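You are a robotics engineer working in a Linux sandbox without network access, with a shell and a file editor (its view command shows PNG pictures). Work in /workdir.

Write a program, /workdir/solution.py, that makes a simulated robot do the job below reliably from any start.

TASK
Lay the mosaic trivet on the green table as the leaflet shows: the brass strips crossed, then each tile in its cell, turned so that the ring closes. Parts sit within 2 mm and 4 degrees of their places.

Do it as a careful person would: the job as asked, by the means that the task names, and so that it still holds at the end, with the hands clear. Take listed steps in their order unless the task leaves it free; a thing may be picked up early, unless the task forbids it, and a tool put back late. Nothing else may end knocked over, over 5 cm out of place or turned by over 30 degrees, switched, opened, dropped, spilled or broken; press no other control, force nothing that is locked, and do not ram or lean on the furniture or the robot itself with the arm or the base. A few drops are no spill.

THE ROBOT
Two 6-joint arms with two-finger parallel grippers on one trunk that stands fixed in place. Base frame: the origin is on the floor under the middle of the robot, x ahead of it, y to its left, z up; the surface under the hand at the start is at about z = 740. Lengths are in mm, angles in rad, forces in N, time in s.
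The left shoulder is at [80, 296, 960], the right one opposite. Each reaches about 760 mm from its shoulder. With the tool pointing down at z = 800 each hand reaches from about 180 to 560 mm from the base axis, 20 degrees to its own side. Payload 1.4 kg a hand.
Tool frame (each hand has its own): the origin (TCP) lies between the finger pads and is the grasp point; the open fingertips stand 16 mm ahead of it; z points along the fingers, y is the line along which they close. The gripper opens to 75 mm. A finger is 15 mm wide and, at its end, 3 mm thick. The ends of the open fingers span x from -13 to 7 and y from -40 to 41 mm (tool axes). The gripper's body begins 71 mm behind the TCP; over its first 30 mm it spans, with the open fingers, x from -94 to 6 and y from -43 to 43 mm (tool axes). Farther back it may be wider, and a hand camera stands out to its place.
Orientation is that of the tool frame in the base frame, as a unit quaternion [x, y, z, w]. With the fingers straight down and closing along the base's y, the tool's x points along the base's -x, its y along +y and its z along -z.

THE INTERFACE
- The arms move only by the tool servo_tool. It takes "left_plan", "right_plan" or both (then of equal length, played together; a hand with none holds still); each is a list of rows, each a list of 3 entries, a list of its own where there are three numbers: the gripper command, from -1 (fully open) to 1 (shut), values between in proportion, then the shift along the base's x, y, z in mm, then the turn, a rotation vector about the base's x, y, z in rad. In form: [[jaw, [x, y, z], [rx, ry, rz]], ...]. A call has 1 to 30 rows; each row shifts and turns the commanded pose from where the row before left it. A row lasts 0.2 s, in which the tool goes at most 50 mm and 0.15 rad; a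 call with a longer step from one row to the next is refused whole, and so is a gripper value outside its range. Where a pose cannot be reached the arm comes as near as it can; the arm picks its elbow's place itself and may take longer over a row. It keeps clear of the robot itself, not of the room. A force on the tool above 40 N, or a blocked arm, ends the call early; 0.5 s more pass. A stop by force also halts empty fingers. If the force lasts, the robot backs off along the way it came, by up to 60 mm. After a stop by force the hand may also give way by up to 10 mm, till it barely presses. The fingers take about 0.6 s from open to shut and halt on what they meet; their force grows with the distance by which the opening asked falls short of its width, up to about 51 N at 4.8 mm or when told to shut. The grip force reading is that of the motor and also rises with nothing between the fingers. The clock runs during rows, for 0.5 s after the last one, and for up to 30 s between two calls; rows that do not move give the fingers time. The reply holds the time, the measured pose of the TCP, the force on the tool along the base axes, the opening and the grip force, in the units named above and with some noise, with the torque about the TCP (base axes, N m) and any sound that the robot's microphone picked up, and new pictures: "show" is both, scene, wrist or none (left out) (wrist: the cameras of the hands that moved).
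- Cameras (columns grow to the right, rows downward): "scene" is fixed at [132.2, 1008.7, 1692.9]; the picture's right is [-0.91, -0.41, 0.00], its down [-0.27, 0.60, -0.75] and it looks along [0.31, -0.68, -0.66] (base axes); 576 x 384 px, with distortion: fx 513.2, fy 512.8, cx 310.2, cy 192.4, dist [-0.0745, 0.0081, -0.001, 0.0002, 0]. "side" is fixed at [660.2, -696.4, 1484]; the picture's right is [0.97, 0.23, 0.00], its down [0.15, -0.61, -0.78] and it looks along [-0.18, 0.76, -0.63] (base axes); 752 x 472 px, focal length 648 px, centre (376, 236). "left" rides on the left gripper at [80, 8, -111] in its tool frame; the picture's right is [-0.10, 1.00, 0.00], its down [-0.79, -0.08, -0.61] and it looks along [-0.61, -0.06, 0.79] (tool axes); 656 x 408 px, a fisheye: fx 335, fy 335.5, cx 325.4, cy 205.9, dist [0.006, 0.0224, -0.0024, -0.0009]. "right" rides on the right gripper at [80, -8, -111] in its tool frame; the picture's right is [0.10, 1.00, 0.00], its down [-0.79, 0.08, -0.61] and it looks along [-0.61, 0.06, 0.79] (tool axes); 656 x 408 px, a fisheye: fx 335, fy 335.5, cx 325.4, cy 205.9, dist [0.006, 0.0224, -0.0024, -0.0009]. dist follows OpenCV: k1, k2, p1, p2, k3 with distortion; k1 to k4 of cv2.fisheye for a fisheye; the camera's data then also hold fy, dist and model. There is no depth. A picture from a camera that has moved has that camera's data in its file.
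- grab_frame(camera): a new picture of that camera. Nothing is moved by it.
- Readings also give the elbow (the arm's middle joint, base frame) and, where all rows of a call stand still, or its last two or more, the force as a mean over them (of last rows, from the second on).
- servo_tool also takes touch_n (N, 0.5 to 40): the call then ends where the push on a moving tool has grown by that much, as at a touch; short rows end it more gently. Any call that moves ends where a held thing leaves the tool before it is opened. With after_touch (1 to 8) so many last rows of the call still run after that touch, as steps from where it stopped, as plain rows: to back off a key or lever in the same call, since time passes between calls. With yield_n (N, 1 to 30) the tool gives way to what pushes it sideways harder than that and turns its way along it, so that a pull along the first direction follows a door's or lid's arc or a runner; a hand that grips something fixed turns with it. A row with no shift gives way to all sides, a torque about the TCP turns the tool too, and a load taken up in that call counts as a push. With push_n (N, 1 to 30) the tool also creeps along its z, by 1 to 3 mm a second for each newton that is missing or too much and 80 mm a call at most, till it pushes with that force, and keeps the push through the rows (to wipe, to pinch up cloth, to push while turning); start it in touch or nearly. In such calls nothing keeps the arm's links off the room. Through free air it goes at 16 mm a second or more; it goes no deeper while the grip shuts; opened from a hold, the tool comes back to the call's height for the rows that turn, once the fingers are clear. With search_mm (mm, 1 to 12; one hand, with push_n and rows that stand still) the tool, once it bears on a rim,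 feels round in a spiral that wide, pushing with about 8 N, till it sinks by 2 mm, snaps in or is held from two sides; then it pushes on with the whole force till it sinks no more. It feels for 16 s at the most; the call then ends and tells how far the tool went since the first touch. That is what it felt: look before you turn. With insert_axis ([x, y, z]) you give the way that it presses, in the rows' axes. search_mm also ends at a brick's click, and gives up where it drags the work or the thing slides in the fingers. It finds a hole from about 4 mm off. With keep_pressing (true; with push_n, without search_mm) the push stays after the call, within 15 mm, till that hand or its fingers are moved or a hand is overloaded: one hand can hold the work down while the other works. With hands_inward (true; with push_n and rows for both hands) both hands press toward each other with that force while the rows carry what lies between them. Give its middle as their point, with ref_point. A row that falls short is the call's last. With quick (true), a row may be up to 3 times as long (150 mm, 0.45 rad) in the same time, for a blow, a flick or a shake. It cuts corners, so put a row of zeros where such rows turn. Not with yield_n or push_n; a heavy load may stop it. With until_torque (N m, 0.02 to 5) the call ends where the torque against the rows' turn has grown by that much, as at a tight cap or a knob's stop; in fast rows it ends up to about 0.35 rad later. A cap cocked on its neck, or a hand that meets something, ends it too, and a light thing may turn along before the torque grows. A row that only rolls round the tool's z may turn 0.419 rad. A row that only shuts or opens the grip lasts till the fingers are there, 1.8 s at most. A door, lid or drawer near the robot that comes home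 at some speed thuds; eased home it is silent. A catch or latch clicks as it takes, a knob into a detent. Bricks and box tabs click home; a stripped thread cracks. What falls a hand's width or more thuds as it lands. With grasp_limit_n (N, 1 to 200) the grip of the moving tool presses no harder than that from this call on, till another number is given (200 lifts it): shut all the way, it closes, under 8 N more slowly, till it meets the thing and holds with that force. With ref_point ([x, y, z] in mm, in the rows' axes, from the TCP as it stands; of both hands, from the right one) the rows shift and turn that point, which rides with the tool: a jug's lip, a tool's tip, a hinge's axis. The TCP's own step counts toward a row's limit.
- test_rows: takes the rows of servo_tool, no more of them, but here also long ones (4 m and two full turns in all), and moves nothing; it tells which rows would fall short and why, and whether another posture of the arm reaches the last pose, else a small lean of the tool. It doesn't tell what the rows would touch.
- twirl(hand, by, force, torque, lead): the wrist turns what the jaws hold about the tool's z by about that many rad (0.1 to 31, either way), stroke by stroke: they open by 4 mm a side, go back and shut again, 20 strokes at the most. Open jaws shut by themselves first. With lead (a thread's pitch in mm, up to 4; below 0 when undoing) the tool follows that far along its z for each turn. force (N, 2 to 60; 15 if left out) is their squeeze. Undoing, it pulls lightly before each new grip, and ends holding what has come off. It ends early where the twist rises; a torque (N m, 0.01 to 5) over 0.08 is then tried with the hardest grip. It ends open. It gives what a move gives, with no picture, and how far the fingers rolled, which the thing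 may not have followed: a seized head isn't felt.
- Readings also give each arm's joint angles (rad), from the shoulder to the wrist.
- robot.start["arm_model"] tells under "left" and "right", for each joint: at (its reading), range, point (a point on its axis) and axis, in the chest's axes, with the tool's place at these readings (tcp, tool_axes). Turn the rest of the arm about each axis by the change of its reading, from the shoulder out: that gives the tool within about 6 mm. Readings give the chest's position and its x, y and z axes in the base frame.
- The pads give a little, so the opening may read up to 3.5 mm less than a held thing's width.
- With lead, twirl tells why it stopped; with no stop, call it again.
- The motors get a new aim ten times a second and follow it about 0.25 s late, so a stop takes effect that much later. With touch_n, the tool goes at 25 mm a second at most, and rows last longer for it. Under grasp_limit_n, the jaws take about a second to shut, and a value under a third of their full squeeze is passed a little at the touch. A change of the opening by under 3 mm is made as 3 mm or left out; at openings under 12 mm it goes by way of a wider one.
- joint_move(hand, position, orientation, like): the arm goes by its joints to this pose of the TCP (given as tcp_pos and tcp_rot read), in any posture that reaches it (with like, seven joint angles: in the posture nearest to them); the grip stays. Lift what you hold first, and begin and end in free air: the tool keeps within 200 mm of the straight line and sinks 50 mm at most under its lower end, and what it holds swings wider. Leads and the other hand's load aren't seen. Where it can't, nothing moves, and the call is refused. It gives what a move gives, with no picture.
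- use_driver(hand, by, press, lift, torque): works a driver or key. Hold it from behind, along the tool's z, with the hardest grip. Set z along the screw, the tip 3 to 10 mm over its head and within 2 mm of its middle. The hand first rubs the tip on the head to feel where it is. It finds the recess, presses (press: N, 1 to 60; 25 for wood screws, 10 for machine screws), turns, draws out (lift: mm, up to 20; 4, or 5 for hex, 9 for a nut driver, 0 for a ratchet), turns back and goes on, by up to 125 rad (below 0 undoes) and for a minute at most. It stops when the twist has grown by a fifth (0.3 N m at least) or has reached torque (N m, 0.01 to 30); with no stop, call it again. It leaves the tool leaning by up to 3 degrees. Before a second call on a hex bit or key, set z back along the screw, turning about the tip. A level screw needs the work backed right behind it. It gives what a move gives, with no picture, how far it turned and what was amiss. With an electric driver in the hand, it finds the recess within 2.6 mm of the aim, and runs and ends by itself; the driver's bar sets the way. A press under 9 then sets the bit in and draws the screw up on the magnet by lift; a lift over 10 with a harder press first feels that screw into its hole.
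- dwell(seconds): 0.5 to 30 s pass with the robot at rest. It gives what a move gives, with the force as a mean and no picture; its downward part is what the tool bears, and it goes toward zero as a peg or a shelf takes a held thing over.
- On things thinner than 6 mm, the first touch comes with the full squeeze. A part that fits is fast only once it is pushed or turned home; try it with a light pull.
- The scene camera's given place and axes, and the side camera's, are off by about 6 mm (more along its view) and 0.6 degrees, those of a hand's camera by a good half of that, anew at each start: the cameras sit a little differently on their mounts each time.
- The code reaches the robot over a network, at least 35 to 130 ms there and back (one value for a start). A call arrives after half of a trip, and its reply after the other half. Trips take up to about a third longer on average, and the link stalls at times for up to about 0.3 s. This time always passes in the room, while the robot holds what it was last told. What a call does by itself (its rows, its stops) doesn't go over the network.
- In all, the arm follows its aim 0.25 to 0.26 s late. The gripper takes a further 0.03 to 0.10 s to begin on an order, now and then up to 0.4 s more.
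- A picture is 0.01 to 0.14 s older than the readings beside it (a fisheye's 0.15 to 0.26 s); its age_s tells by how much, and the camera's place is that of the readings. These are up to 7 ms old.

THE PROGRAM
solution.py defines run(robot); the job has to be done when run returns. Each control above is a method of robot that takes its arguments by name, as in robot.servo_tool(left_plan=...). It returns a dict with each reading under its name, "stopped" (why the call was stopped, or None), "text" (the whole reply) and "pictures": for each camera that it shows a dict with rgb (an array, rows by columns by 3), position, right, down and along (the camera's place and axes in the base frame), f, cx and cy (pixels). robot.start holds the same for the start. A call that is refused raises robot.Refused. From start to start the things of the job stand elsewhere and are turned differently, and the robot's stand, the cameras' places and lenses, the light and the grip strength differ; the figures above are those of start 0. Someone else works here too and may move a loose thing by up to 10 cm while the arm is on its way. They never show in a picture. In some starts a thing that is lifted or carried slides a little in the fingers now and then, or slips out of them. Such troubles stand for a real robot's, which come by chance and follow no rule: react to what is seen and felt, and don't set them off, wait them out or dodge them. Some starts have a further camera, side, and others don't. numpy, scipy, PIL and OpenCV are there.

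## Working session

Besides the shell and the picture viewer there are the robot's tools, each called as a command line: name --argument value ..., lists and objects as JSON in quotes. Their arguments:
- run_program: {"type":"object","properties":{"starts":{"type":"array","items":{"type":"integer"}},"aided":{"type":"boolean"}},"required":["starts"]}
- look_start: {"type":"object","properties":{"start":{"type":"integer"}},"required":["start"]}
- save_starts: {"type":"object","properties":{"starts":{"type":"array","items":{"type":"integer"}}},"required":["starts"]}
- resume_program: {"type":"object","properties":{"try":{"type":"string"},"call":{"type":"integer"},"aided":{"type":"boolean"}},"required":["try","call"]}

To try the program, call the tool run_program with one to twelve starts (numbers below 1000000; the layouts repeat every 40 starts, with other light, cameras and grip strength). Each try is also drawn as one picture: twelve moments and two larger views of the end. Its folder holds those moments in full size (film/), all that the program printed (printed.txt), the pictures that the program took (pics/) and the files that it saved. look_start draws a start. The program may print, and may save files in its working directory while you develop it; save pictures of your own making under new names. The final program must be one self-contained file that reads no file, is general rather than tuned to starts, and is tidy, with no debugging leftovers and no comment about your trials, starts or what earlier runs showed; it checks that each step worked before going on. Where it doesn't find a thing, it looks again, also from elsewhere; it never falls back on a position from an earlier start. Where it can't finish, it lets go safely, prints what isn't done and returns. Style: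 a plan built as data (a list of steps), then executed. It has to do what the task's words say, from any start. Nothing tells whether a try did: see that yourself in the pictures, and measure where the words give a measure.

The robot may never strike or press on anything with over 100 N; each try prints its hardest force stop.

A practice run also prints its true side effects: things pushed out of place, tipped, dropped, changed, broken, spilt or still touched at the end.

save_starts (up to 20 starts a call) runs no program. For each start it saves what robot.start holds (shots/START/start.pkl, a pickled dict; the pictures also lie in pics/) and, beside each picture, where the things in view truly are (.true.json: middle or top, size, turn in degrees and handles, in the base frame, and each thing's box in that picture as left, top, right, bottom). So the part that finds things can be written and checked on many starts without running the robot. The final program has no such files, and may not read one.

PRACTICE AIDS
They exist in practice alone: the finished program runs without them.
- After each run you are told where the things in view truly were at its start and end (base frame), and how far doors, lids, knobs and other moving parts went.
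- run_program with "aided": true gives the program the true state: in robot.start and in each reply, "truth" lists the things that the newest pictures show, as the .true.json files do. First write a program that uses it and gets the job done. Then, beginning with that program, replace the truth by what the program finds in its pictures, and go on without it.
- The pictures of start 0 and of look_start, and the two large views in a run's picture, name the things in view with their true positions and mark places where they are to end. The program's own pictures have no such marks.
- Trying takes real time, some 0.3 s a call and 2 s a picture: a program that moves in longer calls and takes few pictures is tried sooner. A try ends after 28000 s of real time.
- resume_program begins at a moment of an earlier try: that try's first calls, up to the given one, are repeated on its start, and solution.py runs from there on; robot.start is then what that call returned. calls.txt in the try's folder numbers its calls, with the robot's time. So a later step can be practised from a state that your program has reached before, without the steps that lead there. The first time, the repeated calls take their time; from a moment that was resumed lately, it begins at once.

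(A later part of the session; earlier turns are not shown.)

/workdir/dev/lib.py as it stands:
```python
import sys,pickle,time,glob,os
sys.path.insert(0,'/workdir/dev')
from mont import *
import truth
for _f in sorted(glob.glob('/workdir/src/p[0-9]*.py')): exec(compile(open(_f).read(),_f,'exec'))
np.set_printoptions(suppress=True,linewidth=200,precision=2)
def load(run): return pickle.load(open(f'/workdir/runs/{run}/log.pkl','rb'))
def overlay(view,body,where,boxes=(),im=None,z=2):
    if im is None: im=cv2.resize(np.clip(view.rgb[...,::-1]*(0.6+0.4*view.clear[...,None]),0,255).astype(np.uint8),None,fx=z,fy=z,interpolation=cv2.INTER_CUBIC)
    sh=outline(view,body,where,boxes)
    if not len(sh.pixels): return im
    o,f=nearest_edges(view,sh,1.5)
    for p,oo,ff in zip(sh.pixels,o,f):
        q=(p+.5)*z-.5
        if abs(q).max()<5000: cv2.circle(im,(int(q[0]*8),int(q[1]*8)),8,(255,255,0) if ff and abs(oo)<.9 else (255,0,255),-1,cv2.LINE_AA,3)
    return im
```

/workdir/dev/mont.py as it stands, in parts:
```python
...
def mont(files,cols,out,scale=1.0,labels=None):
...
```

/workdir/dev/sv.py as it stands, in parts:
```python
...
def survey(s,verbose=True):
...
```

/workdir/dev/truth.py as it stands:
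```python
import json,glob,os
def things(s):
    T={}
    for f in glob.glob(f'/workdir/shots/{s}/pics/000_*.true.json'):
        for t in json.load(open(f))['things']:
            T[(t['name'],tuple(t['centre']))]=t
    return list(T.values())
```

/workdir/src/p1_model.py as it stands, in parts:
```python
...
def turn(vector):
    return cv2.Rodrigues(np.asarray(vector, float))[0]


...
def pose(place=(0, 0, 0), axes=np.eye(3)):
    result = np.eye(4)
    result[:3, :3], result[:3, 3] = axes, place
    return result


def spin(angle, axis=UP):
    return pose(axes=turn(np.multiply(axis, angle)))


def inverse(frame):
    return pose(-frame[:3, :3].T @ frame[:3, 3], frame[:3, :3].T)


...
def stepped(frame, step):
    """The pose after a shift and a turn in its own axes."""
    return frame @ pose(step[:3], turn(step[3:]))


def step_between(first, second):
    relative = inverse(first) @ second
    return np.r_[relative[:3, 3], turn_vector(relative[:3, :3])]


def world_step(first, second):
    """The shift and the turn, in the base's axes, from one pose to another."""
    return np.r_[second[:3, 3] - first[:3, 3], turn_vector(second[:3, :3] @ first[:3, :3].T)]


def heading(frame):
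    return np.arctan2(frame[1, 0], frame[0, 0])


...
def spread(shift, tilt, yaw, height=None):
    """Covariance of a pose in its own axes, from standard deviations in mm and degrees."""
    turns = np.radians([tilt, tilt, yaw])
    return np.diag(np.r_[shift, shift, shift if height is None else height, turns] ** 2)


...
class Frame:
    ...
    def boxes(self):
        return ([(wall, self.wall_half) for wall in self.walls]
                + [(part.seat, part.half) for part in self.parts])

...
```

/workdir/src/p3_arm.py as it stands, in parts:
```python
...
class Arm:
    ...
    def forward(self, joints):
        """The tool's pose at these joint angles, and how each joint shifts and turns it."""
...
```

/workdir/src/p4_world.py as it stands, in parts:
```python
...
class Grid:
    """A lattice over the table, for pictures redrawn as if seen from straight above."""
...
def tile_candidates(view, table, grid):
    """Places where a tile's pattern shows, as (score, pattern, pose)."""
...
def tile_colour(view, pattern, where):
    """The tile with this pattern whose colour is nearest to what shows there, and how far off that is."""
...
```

```bash
cd /workdir; cat > dev/t2.py <<'EOF'
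from sv import *
OUT={}
for s in (0,7,19,20,26,5,12,16,23,25):
    W,shots,log=survey(s,False);T={t['name'].split()[0]:t for t in truth.things(s) if 'tile' in t['name']}
    t0=time.time();res={};ims=[]
    for i,(a,q,v) in enumerate(shots):
        c=v.eye[:3,3];g=Grid(2,c[:2]-[150,330],c[:2]+[380,330]);im=None
        for sc,pat,P in tile_candidates(v,W.table,g)[:14]:
            name,d=tile_colour(v,pat,P)
            f=fit(v,W.tiles[name],P,spread(2.5,1,5,3),W.boxes())
            name2,d2=tile_colour(v,pat,f.pose)
            res.setdefault(name2,[]).append((i,sc,d2,f))
            if f.support>.5: im=overlay(v,W.tiles[name],f.pose,im=im,z=1)
        ims.append(im)
    print(s,'time',round(time.time()-t0,1))
    for n,L in res.items():
        L.sort(key=lambda x:-x[3].support)
        b=L[0][3].pose
        same=[x for x in L if np.linalg.norm(x[3].pose[:2,3]-b[:2,3])<15];oth=[x for x in L if np.linalg.norm(x[3].pose[:2,3]-b[:2,3])>=15]
        if s in(0,20,5,23): print('  %-7s'%n,b[:3,3].round(),np.degrees(heading(b)).round(),T[n]['centre'][:2] if n in T else '',' '.join('%.2f/%.2f/%d'%(x[1],x[3].support,x[2]) for x in same[:5]),'| other',' '.join('%.2f/%.2f/%d'%(x[1],x[3].support,x[2]) for x in oth[:3]))
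    print('   min best',min(L[0][3].support for L in res.values()),len(res))
    OUT[s]=res
    if s==23: mont([i for i in ims if i is not None],3,'/workdir/view/a.png')
EOF
cd dev; python3 t2.py
```

```text
[-0.2   0.11 -0.21 -0.   -0.   -0.  ] [-0.    0.28 -0.13  0.   -0.   -0.  ] [-0.46  0.28  0.13  0.   -0.   -0.  ] [-0.22 -0.2  -0.08 -0.    0.   -0.  ] [-0.42 -0.22 -0.04 -0.    0.   -0.  ] [-0.19 -0.13  0.54 -0.    0.    0.  ] [ 0.27  0.07  0.17 -0.   -0.    0.  ] [-0.45  0.49 -0.08 -0.    0.    0.  ] [-0.34  0.43  0.19  0.    0.    0.  ] [-0.62  0.01 -0.03  0.    0.   -0.  ] [-0.4   0.3  -0.09 -0.   -0.    0.  ] [-0.13 -0.29 -0.1  -0.   -0.    0.  ] 0 [527.92 108.3  751.3 ] -0.3 9 [ 67.02   1.55  -2.33 -30.  ] [-3.72  1.97 -6.24 17.1  -6.7  -7.64] [-3.65  3.39 -5.02 19.1  14.54  9.72]
0 time 27.0
  orange  [393.  40. 744.] -88.0 [400.0, 41.0] 0.90/0.99/5 0.93/0.95/4 0.89/0.87/5 0.92/0.86/4 | other 0.64/0.34/12 0.68/0.32/13 0.71/0.31/53
  yellow  [674. -24. 746.] 80.0 [677.0, -22.0] 0.89/0.99/6 0.92/0.99/2 0.84/0.96/3 0.93/0.88/2 | other 0.77/0.41/42 0.69/0.35/42 0.71/0.35/41
  brown   [545. 398. 745.] 56.0 [545.0, 398.0] 0.89/0.97/8 0.91/0.97/6 0.85/0.96/7 | other 0.79/0.38/6 0.72/0.36/6 0.67/0.35/27
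  green   [650. 254. 743.] 122.0 [649.0, 255.0] 0.93/0.94/2 0.92/0.86/5 | other 0.63/0.39/16 0.69/0.39/16 0.66/0.38/20
  black   [453. 337. 744.] 45.0 [453.0, 336.0] 0.88/0.89/10 0.90/0.86/12 0.90/0.78/7 | other 0.61/0.14/17
  purple  [655. 411. 744.] 40.0 [654.0, 413.0] 0.88/0.98/7 0.87/0.94/6 | other 0.69/0.24/52 0.66/0.22/44
  blue    [ 420. -199.  744.] 100.0 [422.0, -195.0] 0.93/1.00/5 0.90/0.96/6 0.93/0.93/4 | other 0.65/0.35/52 0.79/0.28/13 0.63/0.27/22
  red     [ 662. -100.  745.] 64.0 [663.0, -105.0] 0.93/1.00/3 0.93/0.99/1 | other 
  teal    [358. 219. 745.] 167.0 [364.0, 220.0] 0.95/0.95/7 | other 0.66/0.34/24
   min best 0.8898305084745762 9
7 [519.73 -87.38 751.62] -1.5 9 [ 31.5   -0.58 -14.78  -6.8 ] [ -1.64  13.5   -0.9   -2.74   4.07 -10.44] [ -2.86   7.69 -12.47  42.14 -29.16 -33.95]
7 time 25.4
   min best 0.9 9
19 [526.92 -94.48 751.24] -0.3 9 [ 48.43  -6.39  -5.06 -24.09] [ -5.58   7.44  -7.86   2.81 -37.4  -61.28] [ -4.02   0.83  -1.85  23.98   9.54 -47.22]
19 time 23.7
   min best 0.9125 9
20 [469.69  29.47 750.31] 2.6 10 [ 78.96 -11.18  -2.61 -12.32] [-31.94  18.07   1.83 105.51  36.24 -12.46] [52.45  7.2  -9.19 -9.91 15.04 -7.86]
20 time 27.5
  green   [320. 137. 744.] 130.0 [335.0, 123.0] 0.94/1.00/1 0.95/0.94/2 0.89/0.90/4 0.92/0.82/3 | other 0.75/0.36/16 0.71/0.36/16 0.73/0.34/16
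  blue    [650. 135. 745.] -101.0 [665.0, 107.0] 0.92/0.93/4 0.90/0.92/6 | other 0.70/0.36/53 0.71/0.34/37 0.70/0.34/52
  brown   [415. 214. 744.] 176.0 [434.0, 196.0] 0.89/1.00/3 0.93/1.00/4 0.92/0.99/2 | other 0.72/0.41/33 0.66/0.39/13 0.63/0.35/12
  purple  [283. 274. 745.] -64.0 [310.0, 262.0] 0.89/0.97/5 0.59/0.41/6 | other 0.65/0.24/48 0.68/0.23/51 0.66/0.20/51
  yellow  [ 641. -151.  746.] 57.0 [642.0, -178.0] 0.88/0.95/3 0.93/0.94/1 0.92/0.88/3 | other 0.76/0.38/40 0.73/0.35/21 0.62/0.33/21
  teal    [516. 175. 743.] 172.0 [532.0, 155.0] 0.91/0.94/7 0.91/0.94/6 0.91/0.92/7 | other 0.67/0.40/8
  orange  [554. 290. 744.] 30.0 [576.0, 265.0] 0.77/0.97/2 0.91/0.95/8 0.88/0.92/2 | other 0.68/0.34/51 0.66/0.31/14 0.67/0.29/41
  red     [ 625. -256.  744.] 95.0 [621.0, -282.0] 0.94/1.00/4 0.94/0.99/3 0.97/0.97/1 0.95/0.91/1 | other 
  black   [642. 287. 742.] 25.0 [663.0, 260.0] 0.91/0.92/4 0.94/0.88/4 | other 
   min best 0.9152542372881356 9
26 [493.86  -9.27 751.98] -2.4 10 [89.69 -0.73 -3.08 -9.05] [ 31.76   7.92 -30.94 -76.98 -17.32 -19.45] [-44.05  16.12 -26.39  25.63   8.01  69.4 ]
26 time 31.2
   min best 0.8813559322033898 9
5 [483.45  22.49 752.01] 2.1 10 [ 92.26  22.47  -2.65 -19.45] [-35.    10.97 -13.72  38.83  -7.25 -40.11] [ 28.15   7.76 -21.22 -35.76 -10.15   5.01]
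5 time 30.9
  brown   [620. 310. 745.] 23.0  0.94/0.96/2 0.94/0.93/12 0.95/0.88/7 0.92/0.85/15 | other 0.74/0.42/42 0.82/0.39/24 0.74/0.36/47
  blue    [ 649. -169.  746.] -166.0  0.94/0.97/1 0.93/0.93/2 | other 0.68/0.39/82 0.71/0.37/12 0.73/0.37/51
  green   [479. 199. 747.] 117.0  0.89/1.00/17 0.91/0.95/9 0.94/0.90/2 | other 0.85/0.45/17 0.67/0.42/16 0.74/0.35/21
  yellow  [628. -86. 747.] 83.0  0.92/1.00/10 0.89/1.00/8 0.93/0.91/4 0.93/0.78/2 | other 0.73/0.38/33 0.68/0.35/49 0.65/0.35/43
  teal    [356. 150. 740.] 23.0  0.94/0.95/3 | other 0.90/0.92/14
  black   [431. 299. 744.] 33.0  0.87/0.88/10 0.87/0.86/8 | other 0.91/0.81/6
  orange  [537. 303. 745.] -175.0  0.92/0.96/9 0.91/0.86/5 0.91/0.85/15 | other 0.72/0.42/50 0.72/0.31/45 0.68/0.25/13
  red     [ 641. -271.  746.] -12.0  0.96/1.00/1 0.94/0.98/2 0.96/0.98/0 0.94/0.98/2 | other 
  purple  [597. 200. 744.] -75.0  0.92/0.99/9 0.92/0.96/11 | other 0.68/0.26/66 0.72/0.22/59
   min best 0.8813559322033898 9
12 [486.04 115.88 752.65] 1.0 8 [51.43 -4.69 -2.99 -8.86] [-23.95  -1.14  -8.69  -0.44   3.51  70.51] [  7.11   3.01 -17.58 -31.76  -6.3   15.38]
12 time 26.5
   min best 0.9152542372881356 9
16 [473.96 -40.93 750.8 ] -0.2 10 [ 82.57 -19.03  -3.28  -2.4 ] [  2.75   7.12  -7.72  30.3    8.92 -48.03] [  7.37   3.25   2.43  28.38  12.24 -41.47]
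16 time 25.8
   min best 0.8813559322033898 9
23 [473.09   5.53 751.25] 0.1 10 [ 79.37  32.24  -3.02 -18.48] [ -2.8   11.7  -11.66  35.52 -19.13 -14.76] [ 22.68   2.85  -2.23  24.44  40.01 -46.28]
23 time 31.0
  purple  [299. 291. 745.] -159.0  0.91/0.96/10 0.93/0.88/9 | other 0.67/0.27/47 0.71/0.26/48
  brown   [585. 255. 744.] -87.0  0.95/0.97/3 0.93/0.97/13 0.71/0.45/13 | other 0.75/0.43/47 0.67/0.38/12 0.72/0.38/44
  green   [657.  47. 744.] 169.0  0.90/0.89/6 0.93/0.88/3 0.82/0.83/8 0.94/0.81/4 | other 0.77/0.45/17 0.72/0.45/16 0.77/0.44/15
  blue    [ 637. -162.  744.] -145.0  0.93/0.94/2 0.83/0.90/4 0.94/0.89/0 | other 0.68/0.39/19 0.76/0.36/18 0.69/0.29/13
  black   [467. 240. 744.] 35.0  0.90/0.87/12 0.96/0.83/6 | other 0.63/0.20/20
  orange  [484. 152. 744.] -4.0  0.94/0.99/3 0.90/0.97/9 0.93/0.93/11 0.93/0.85/7 | other 0.68/0.32/50
  yellow  [585. 149. 744.] 154.0  0.93/0.97/2 0.90/0.96/8 0.95/0.84/8 | other 0.71/0.40/22 0.76/0.29/18 0.71/0.28/61
  red     [ 642. -254.  745.] 10.0  0.95/1.00/2 0.95/1.00/2 0.93/0.92/2 0.95/0.91/1 | other 
  teal    [333. 209. 746.] -173.0  0.91/0.89/6 | other 
   min best 0.8728813559322034 9
25 [490.37  17.6  752.26] 1.1 10 [73.69 -7.53 -1.83 -2.23] [-18.78   6.47 -20.15   0.64   7.29 -24.81] [ 36.01   4.43 -19.2  -46.38  42.87  27.78]
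25 time 31.1
   min best 0.9152542372881356 9
```

```bash
cd /workdir; cat > dev/t2.py <<'EOF'
from sv import *
from scipy.optimize import least_squares
F={0:(530,110),7:(530,-90),19:(530,-90),20:(480,10),26:(480,10)}
D=[]
for s in F:
    W,shots,log=survey(s,False);T={t['name'].split()[0]:t for t in truth.things(s) if 'tile' in t['name']}
    Ft=pose((*F[s],752));per={h:[] for h in HANDS}
    for i,(a,q,v) in enumerate(shots):
        c=v.eye[:3,3];g=Grid(2,c[:2]-[150,330],c[:2]+[380,330]);obs=[]
        for sc,pat,P in tile_candidates(v,W.table,g)[:9]:
            if sc<.78: continue
            name,d=tile_colour(v,pat,P)
            f=fit(v,W.tiles[name],P,spread(4,3,5,8),W.boxes())
            if f.support>.7 and name in T:
                Pt=pose((*T[name]['centre'][:2],746.5))@spin(np.radians(T[name]['yaw'])+np.pi/2+TILES[name][1]*np.pi/2)
                if name=='black': Pt=min((Pt@spin(k*np.pi/2) for k in range(4)),key=lambda X:np.linalg.norm(step_between(X,f.pose)[3:]))
                obs.append((Pt,inverse(v.eye)@f.pose,np.linalg.inv(np.linalg.inv(f.information+1e-6*np.eye(6))+spread(.4,1,.5,1))))
        f=fit(v,W.frame,W.frame.pose,spread(3,1,1,3))
        if f.support>.6 and f.visible>.25: obs.append((Ft,inverse(v.eye)@f.pose,f.information+1e-6*np.eye(6)))
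        if not obs: continue
        e0=Ft@inverse(W.frame.pose)@v.eye@inverse(a.mount)
        def res(x): return np.concatenate([np.linalg.cholesky(L).T@step_between(P,stepped(e0,x)@a.mount@Z) for P,Z,L in obs])
        r=least_squares(res,np.zeros(6),x_scale=[1,1,1,.003,.003,.003]);H=r.jac.T@r.jac
        qs=np.array(log[i//2][2][a.hand+'_joint angles'])[TURNING_JOINTS]
        E=stepped(e0,r.x);per[a.hand].append((q,np.sign(q-qs),E,H))
        if s in(20,26) : print(s,a.hand[0],len(obs),'chi %.1f'%np.mean(r.fun**2),'pos',world_step(a.forward(q)[0],E)[:3].round(1),'rot',np.degrees(step_between(a.forward(q)[0],E)[3:]).round(1),'sd',np.sqrt(np.diag(np.linalg.inv(H)))[:3].round(1),np.sign(q-qs)[[0,4,5]])
    for h in HANDS: D.append((s,W.arms[h].__dict__,per[h]))
pickle.dump(D,open('/workdir/dev/cal2.pkl','wb'))
EOF
cat > dev/t.py <<'EOF'
from lib import *
from scipy.optimize import least_squares
D=pickle.load(open('/workdir/dev/cal2.pkl','rb'))
def run(name,sg,show=False):
    R=[];X=[];C=[]
    for s,d,o in D:
        a=Arm.__new__(Arm);a.__dict__=d;idx=np.flatnonzero(sg)
        Ls=[np.linalg.cholesky(np.linalg.inv(np.linalg.inv(H)+spread(.7,.15,.15))).T for q,sn,T,H in o]
        def res(y,raw=False):
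            x=np.zeros(len(sg));x[idx]=y*sg[idx];r=[]
            for (q,sn,T,H),L in zip(o,Ls):
                dq=x[:6].copy();dq[[0,4,5]]-=x[9:12]*sn[[0,4,5]]
                P=a.forward(q+dq)[0]@pose(x[15:18],turn(x[6:9]))
                P=pose(a.pivots[0])@pose(x[18:21],turn(x[12:15]))@pose(-a.pivots[0])@P
                r.append(L@step_between(P,T))
            if raw: return np.array(r),x
            return np.r_[np.concatenate(r),y]
        r_=least_squares(res,np.zeros(len(idx)));y=r_.x;r,x=res(y,True);R.append(r);X.append(x);C.append(2*r_.cost)
        if show: print(s,a.hand[0],(x[:12]*1000).round(0),x[15:].round(1),np.sqrt((r**2).mean()).round(1))
    R=np.vstack(R);X=np.array(X);print(name,np.round(C),np.sum(C).round(),'\n   rms',np.sqrt((X**2).mean(0))*np.r_[[1000]*15,[1]*6],'\n   mean',X.mean(0)*np.r_[[1000]*15,[1]*6])
z=lambda n:[0]*n
run('off',np.array([.1]*6+z(3)+[.008]*3+z(9)))
run('off+tool',np.array([.03]*6+[.06]*3+[.008]*3+z(9)))
run('off+basetrans',np.array([.05]*6+z(3)+[.008]*3+z(6)+[15]*3),True)
run('off+tooltrans',np.array([.05]*6+z(3)+[.008]*3+z(3)+[15]*3+z(3)),True)
EOF
cd dev; python3 t2.py | grep chi | sort -s -k1,2; python3 t.py
```

```text
20 l 2 chi 0.0 pos [ 5.  -4.  23.3] rot [-2.4  7.1  1.6] sd [4.3 1.6 4.6] [-1.  1. -1.]
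20 l 4 chi 0.4 pos [-1.5 -6.4  2.9] rot [-1.1  6.9  1.5] sd [0.8 0.6 1.1] [ 1. -1.  0.]
20 l 5 chi 0.4 pos [-7.2 -0.8 -7.9] rot [-1.   7.4  0.8] sd [0.6 0.3 0.6] [ 1. -1. -1.]
20 l 4 chi 1.3 pos [ -2.   13.7 -12.9] rot [-2.6  7.4  1.8] sd [0.3 0.3 0.4] [1. 1. 1.]
20 l 3 chi 0.7 pos [ 3.3 16.  -3.3] rot [-4.8  6.   1.4] sd [0.6 0.5 0.5] [ 1. -1.  1.]
20 l 2 chi 0.5 pos [13.4 16.3  4.7] rot [-4.8  6.3  0.5] sd [2.5 2.3 2. ] [ 1. -1. -1.]
20 r 4 chi 0.1 pos [-0.1  1.6 -0.1] rot [ 1.1 -1.1 -0.8] sd [0.5 0.4 0.5] [-1.  1.  1.]
20 r 4 chi 0.4 pos [-1.6  0.5  0.5] rot [ 1.1 -0.5 -0.9] sd [0.3 0.7 0.4] [-1.  1. -1.]
20 r 3 chi 0.3 pos [-2.1 -0.1  2.2] rot [ 1.  -0.7 -0.6] sd [0.8 0.4 0.9] [-1. -1. -1.]
20 r 2 chi 0.1 pos [-0.2  1.2  0.4] rot [ 0.7 -0.8 -0.8] sd [1.7 0.5 0.9] [-1.  1.  1.]
20 r 1 chi 0.0 pos [ 1.3 -0.6  0.2] rot [ 0.8 -1.1 -0.8] sd [58.  39.7 17.3] [-1.  1.  1.]
26 l 2 chi 0.2 pos [-1.6  2.7 -4. ] rot [ 0.4 -6.7  0.3] sd [1.2 1.3 3.2] [1. 1. 1.]
26 l 4 chi 0.4 pos [-2.5  4.8  1.3] rot [ 0.4 -6.1  0.4] sd [0.7 0.3 0.7] [ 1. -1.  1.]
26 l 3 chi 0.3 pos [-3.5  4.2  8.3] rot [-0.2 -5.9  0.7] sd [0.7 0.4 0.7] [ 1. -1. -1.]
26 l 5 chi 0.4 pos [-3.3 -6.8  8.4] rot [ 0.8 -5.7  0.6] sd [0.3 0.8 0.4] [1. 1. 1.]
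26 l 4 chi 0.9 pos [-3.1 -7.7  0.8] rot [ 2.6 -5.2  0.5] sd [0.3 0.3 0.3] [ 1. -1.  1.]
26 l 4 chi 0.5 pos [ -4.3 -14.3   0.3] rot [ 3.  -5.2  0.8] sd [1.5 1.1 2. ] [ 1. -1. -1.]
26 r 5 chi 0.4 pos [ 0.3 -0.3 -0.8] rot [1.8 0.5 4.1] sd [0.5 0.4 0.5] [-1.  1.  1.]
26 r 5 chi 0.4 pos [-2.1 -1.9 -2.1] rot [0.9 1.3 3.9] sd [0.3 0.5 0.4] [-1.  1. -1.]
26 r 4 chi 5.5 pos [-6.5  6.1  8.1] rot [1.7 1.5 4.8] sd [0.8 0.4 0.9] [-1. -1. -1.]
26 r 3 chi 0.7 pos [ 3.   2.1 -2.2] rot [-0.4  1.1  3.9] sd [1.6 0.5 0.8] [-1.  1.  1.]
26 r 1 chi 0.0 pos [-3.5  2.5  4.7] rot [0.1 0.1 4.5] sd [56.3 41.  16.4] [-1.  1.  0.]
off [ 50. 107. 148. 185.  72.  64. 918.  70. 949. 256.] 2819.0 
   rms [ 9.35 51.02 79.92 79.95 23.28 38.88  0.    0.    0.    6.35  2.15  3.21  0.    0.    0.    0.    0.    0.    0.    0.    0.  ] 
   mean [ -0.93  15.41 -28.09  25.82   2.49 -10.6    0.     0.     0.     3.63   0.37   1.83   0.     0.     0.     0.     0.     0.     0.     0.     0.  ]
off+tool [ 41. 108. 117. 191.  39.  58. 960.  25. 720. 248.] 2507.0 
   rms [11.83 43.5  68.54 68.38 23.87 39.74  8.79 21.26 37.69  6.67  1.43  3.21  0.    0.    0.    0.    0.    0.    0.    0.    0.  ] 
   mean [ -1.21  24.74 -42.71  41.9    3.04  -0.46   1.54 -13.45 -12.5    3.72  -0.23   1.62   0.     0.     0.     0.     0.     0.     0.     0.     0.  ]
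0 l [ -3.  -3. -55.  71.  -5.  -4.   0.   0.   0.   1.   2.   1.] [  0.    0.    0.    3.4   0.4 -14.3] 0.9
0 r [ -1.  25. -56.  50.  15.   9.   0.   0.   0.  -0.  -4.   1.] [ 0.   0.   0.  -0.   0.3 -3. ] 1.9
7 l [  7.  -2. -30.  42.  12.  19.   0.   0.   0.   6.   2.   4.] [ 0.   0.   0.   1.5  0.7 -8.1] 2.0
7 r [ -4.  14. -42.  58. -22. -51.   0.   0.   0.   4.   1.   2.] [ 0.   0.   0.   6.3 -1.3 -4. ] 2.1
19 l [-16.  11. -68.  60. -35. -66.   0.   0.   0.   3.   0.   0.] [  0.    0.    0.   -2.2  -1.4 -12.3] 1.4
19 r [ -1. -11. -38.  70.  15. -47.   0.   0.   0.   2.   3.   0.] [  0.    0.    0.    5.7   4.5 -14.2] 1.0
20 l [ 14.  -0. -85. 214.  35. -15.   0.   0.   0.   7.   1.   2.] [  0.    0.    0.   28.2  -3.3 -28.4] 1.8
20 r [ -3.   2. -84.  70.  15. -17.   0.   0.   0.  -0.  -0.   1.] [  0.    0.    0.   -4.2   4.7 -19.6] 1.1
26 l [-14.  -4. -55. -43. -20. -21.   0.   0.   0.   0.   3.   2.] [  0.    0.    0.  -25.6  -0.9 -11.7] 1.3
26 r [  -6.    0. -113.  134.   12.   66.    0.    0.    0.   -0.   -0.    2.] [  0.    0.    0.    4.4   4.8 -27.7] 2.7
off+basetrans [ 36. 108. 144. 161.  66.  35. 148.  45.  64. 235.] 1041.0 
   rms [ 8.79 10.51 67.27 95.65 20.79 38.63  0.    0.    0.    3.35  2.03  1.96  0.    0.    0.    0.    0.    0.   12.56  2.85 16.55] 
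   mean [ -2.79   3.14 -62.82  72.52   2.17 -12.75   0.     0.     0.     2.34   0.72   1.64   0.     0.     0.     0.     0.     0.     1.74   0.86 -14.33]
0 l [ -0.  13.  12. -13.  -5.  -1.   0.   0.   0.   2.   0.   1.] [-1.4  2.2 -9.4  0.   0.   0. ] 0.9
0 r [ -1.  23. -16.  12.  15.   9.   0.   0.   0.  -0.  -3.   2.] [-1.2  0.4 -6.1  0.   0.   0. ] 1.9
7 l [  9.   8.  19. -19.  14.  21.   0.   0.   0.   6.   1.   4.] [-0.2  2.1 -9.3  0.   0.   0. ] 1.9
7 r [ -9.  25. -34.  39. -23. -53.   0.   0.   0.   7.   0.   2.] [-3.9 -1.5 -2.3  0.   0.   0. ] 2.2
19 l [-14.  13.  -9.  -2. -34. -63.   0.   0.   0.   2.  -0.   0.] [ 2.2 -0.4 -4.1  0.   0.   0. ] 1.4
19 r [ -3.  11.   4.   6.  15. -48.   0.   0.   0.   4.   2.   1.] [-3.4  2.8 -5.5  0.   0.   0. ] 1.3
20 l [ 17.  59. -14.  88.  37. -17.   0.   0.   0.  12.  -0.   4.] [-19.    2.1 -14.9   0.    0.    0. ] 3.6
20 r [  2.   8.  -3. -18.  16. -12.   0.   0.   0.   0.  -1.   1.] [ 4.2  2.9 -4.8  0.   0.   0. ] 1.1
26 l [  -6.  -19.   20. -107.  -19.  -14.    0.    0.    0.    0.    1.    1.] [21.9 -2.  -5.7  0.   0.   0. ] 2.6
26 r [-5. 17. -4.  9. 12. 68.  0.  0.  0. -0. -1.  3.] [-2.4  3.  -7.1  0.   0.   0. ] 2.8
off+tooltrans [ 32. 104. 130. 173.  63.  49. 475.  37. 250. 244.] 1557.0 
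   rms [ 8.4  24.15 16.26 46.7  21.14 38.48  0.    0.    0.    5.17  1.43  2.36  0.    0.    0.    9.48  2.15  7.7   0.    0.    0.  ] 
   mean [ -1.03  15.78  -2.65  -0.43   2.85 -10.93   0.     0.     0.     3.33  -0.06   2.04   0.     0.     0.    -0.33   1.18  -6.92   0.     0.     0.  ]
```

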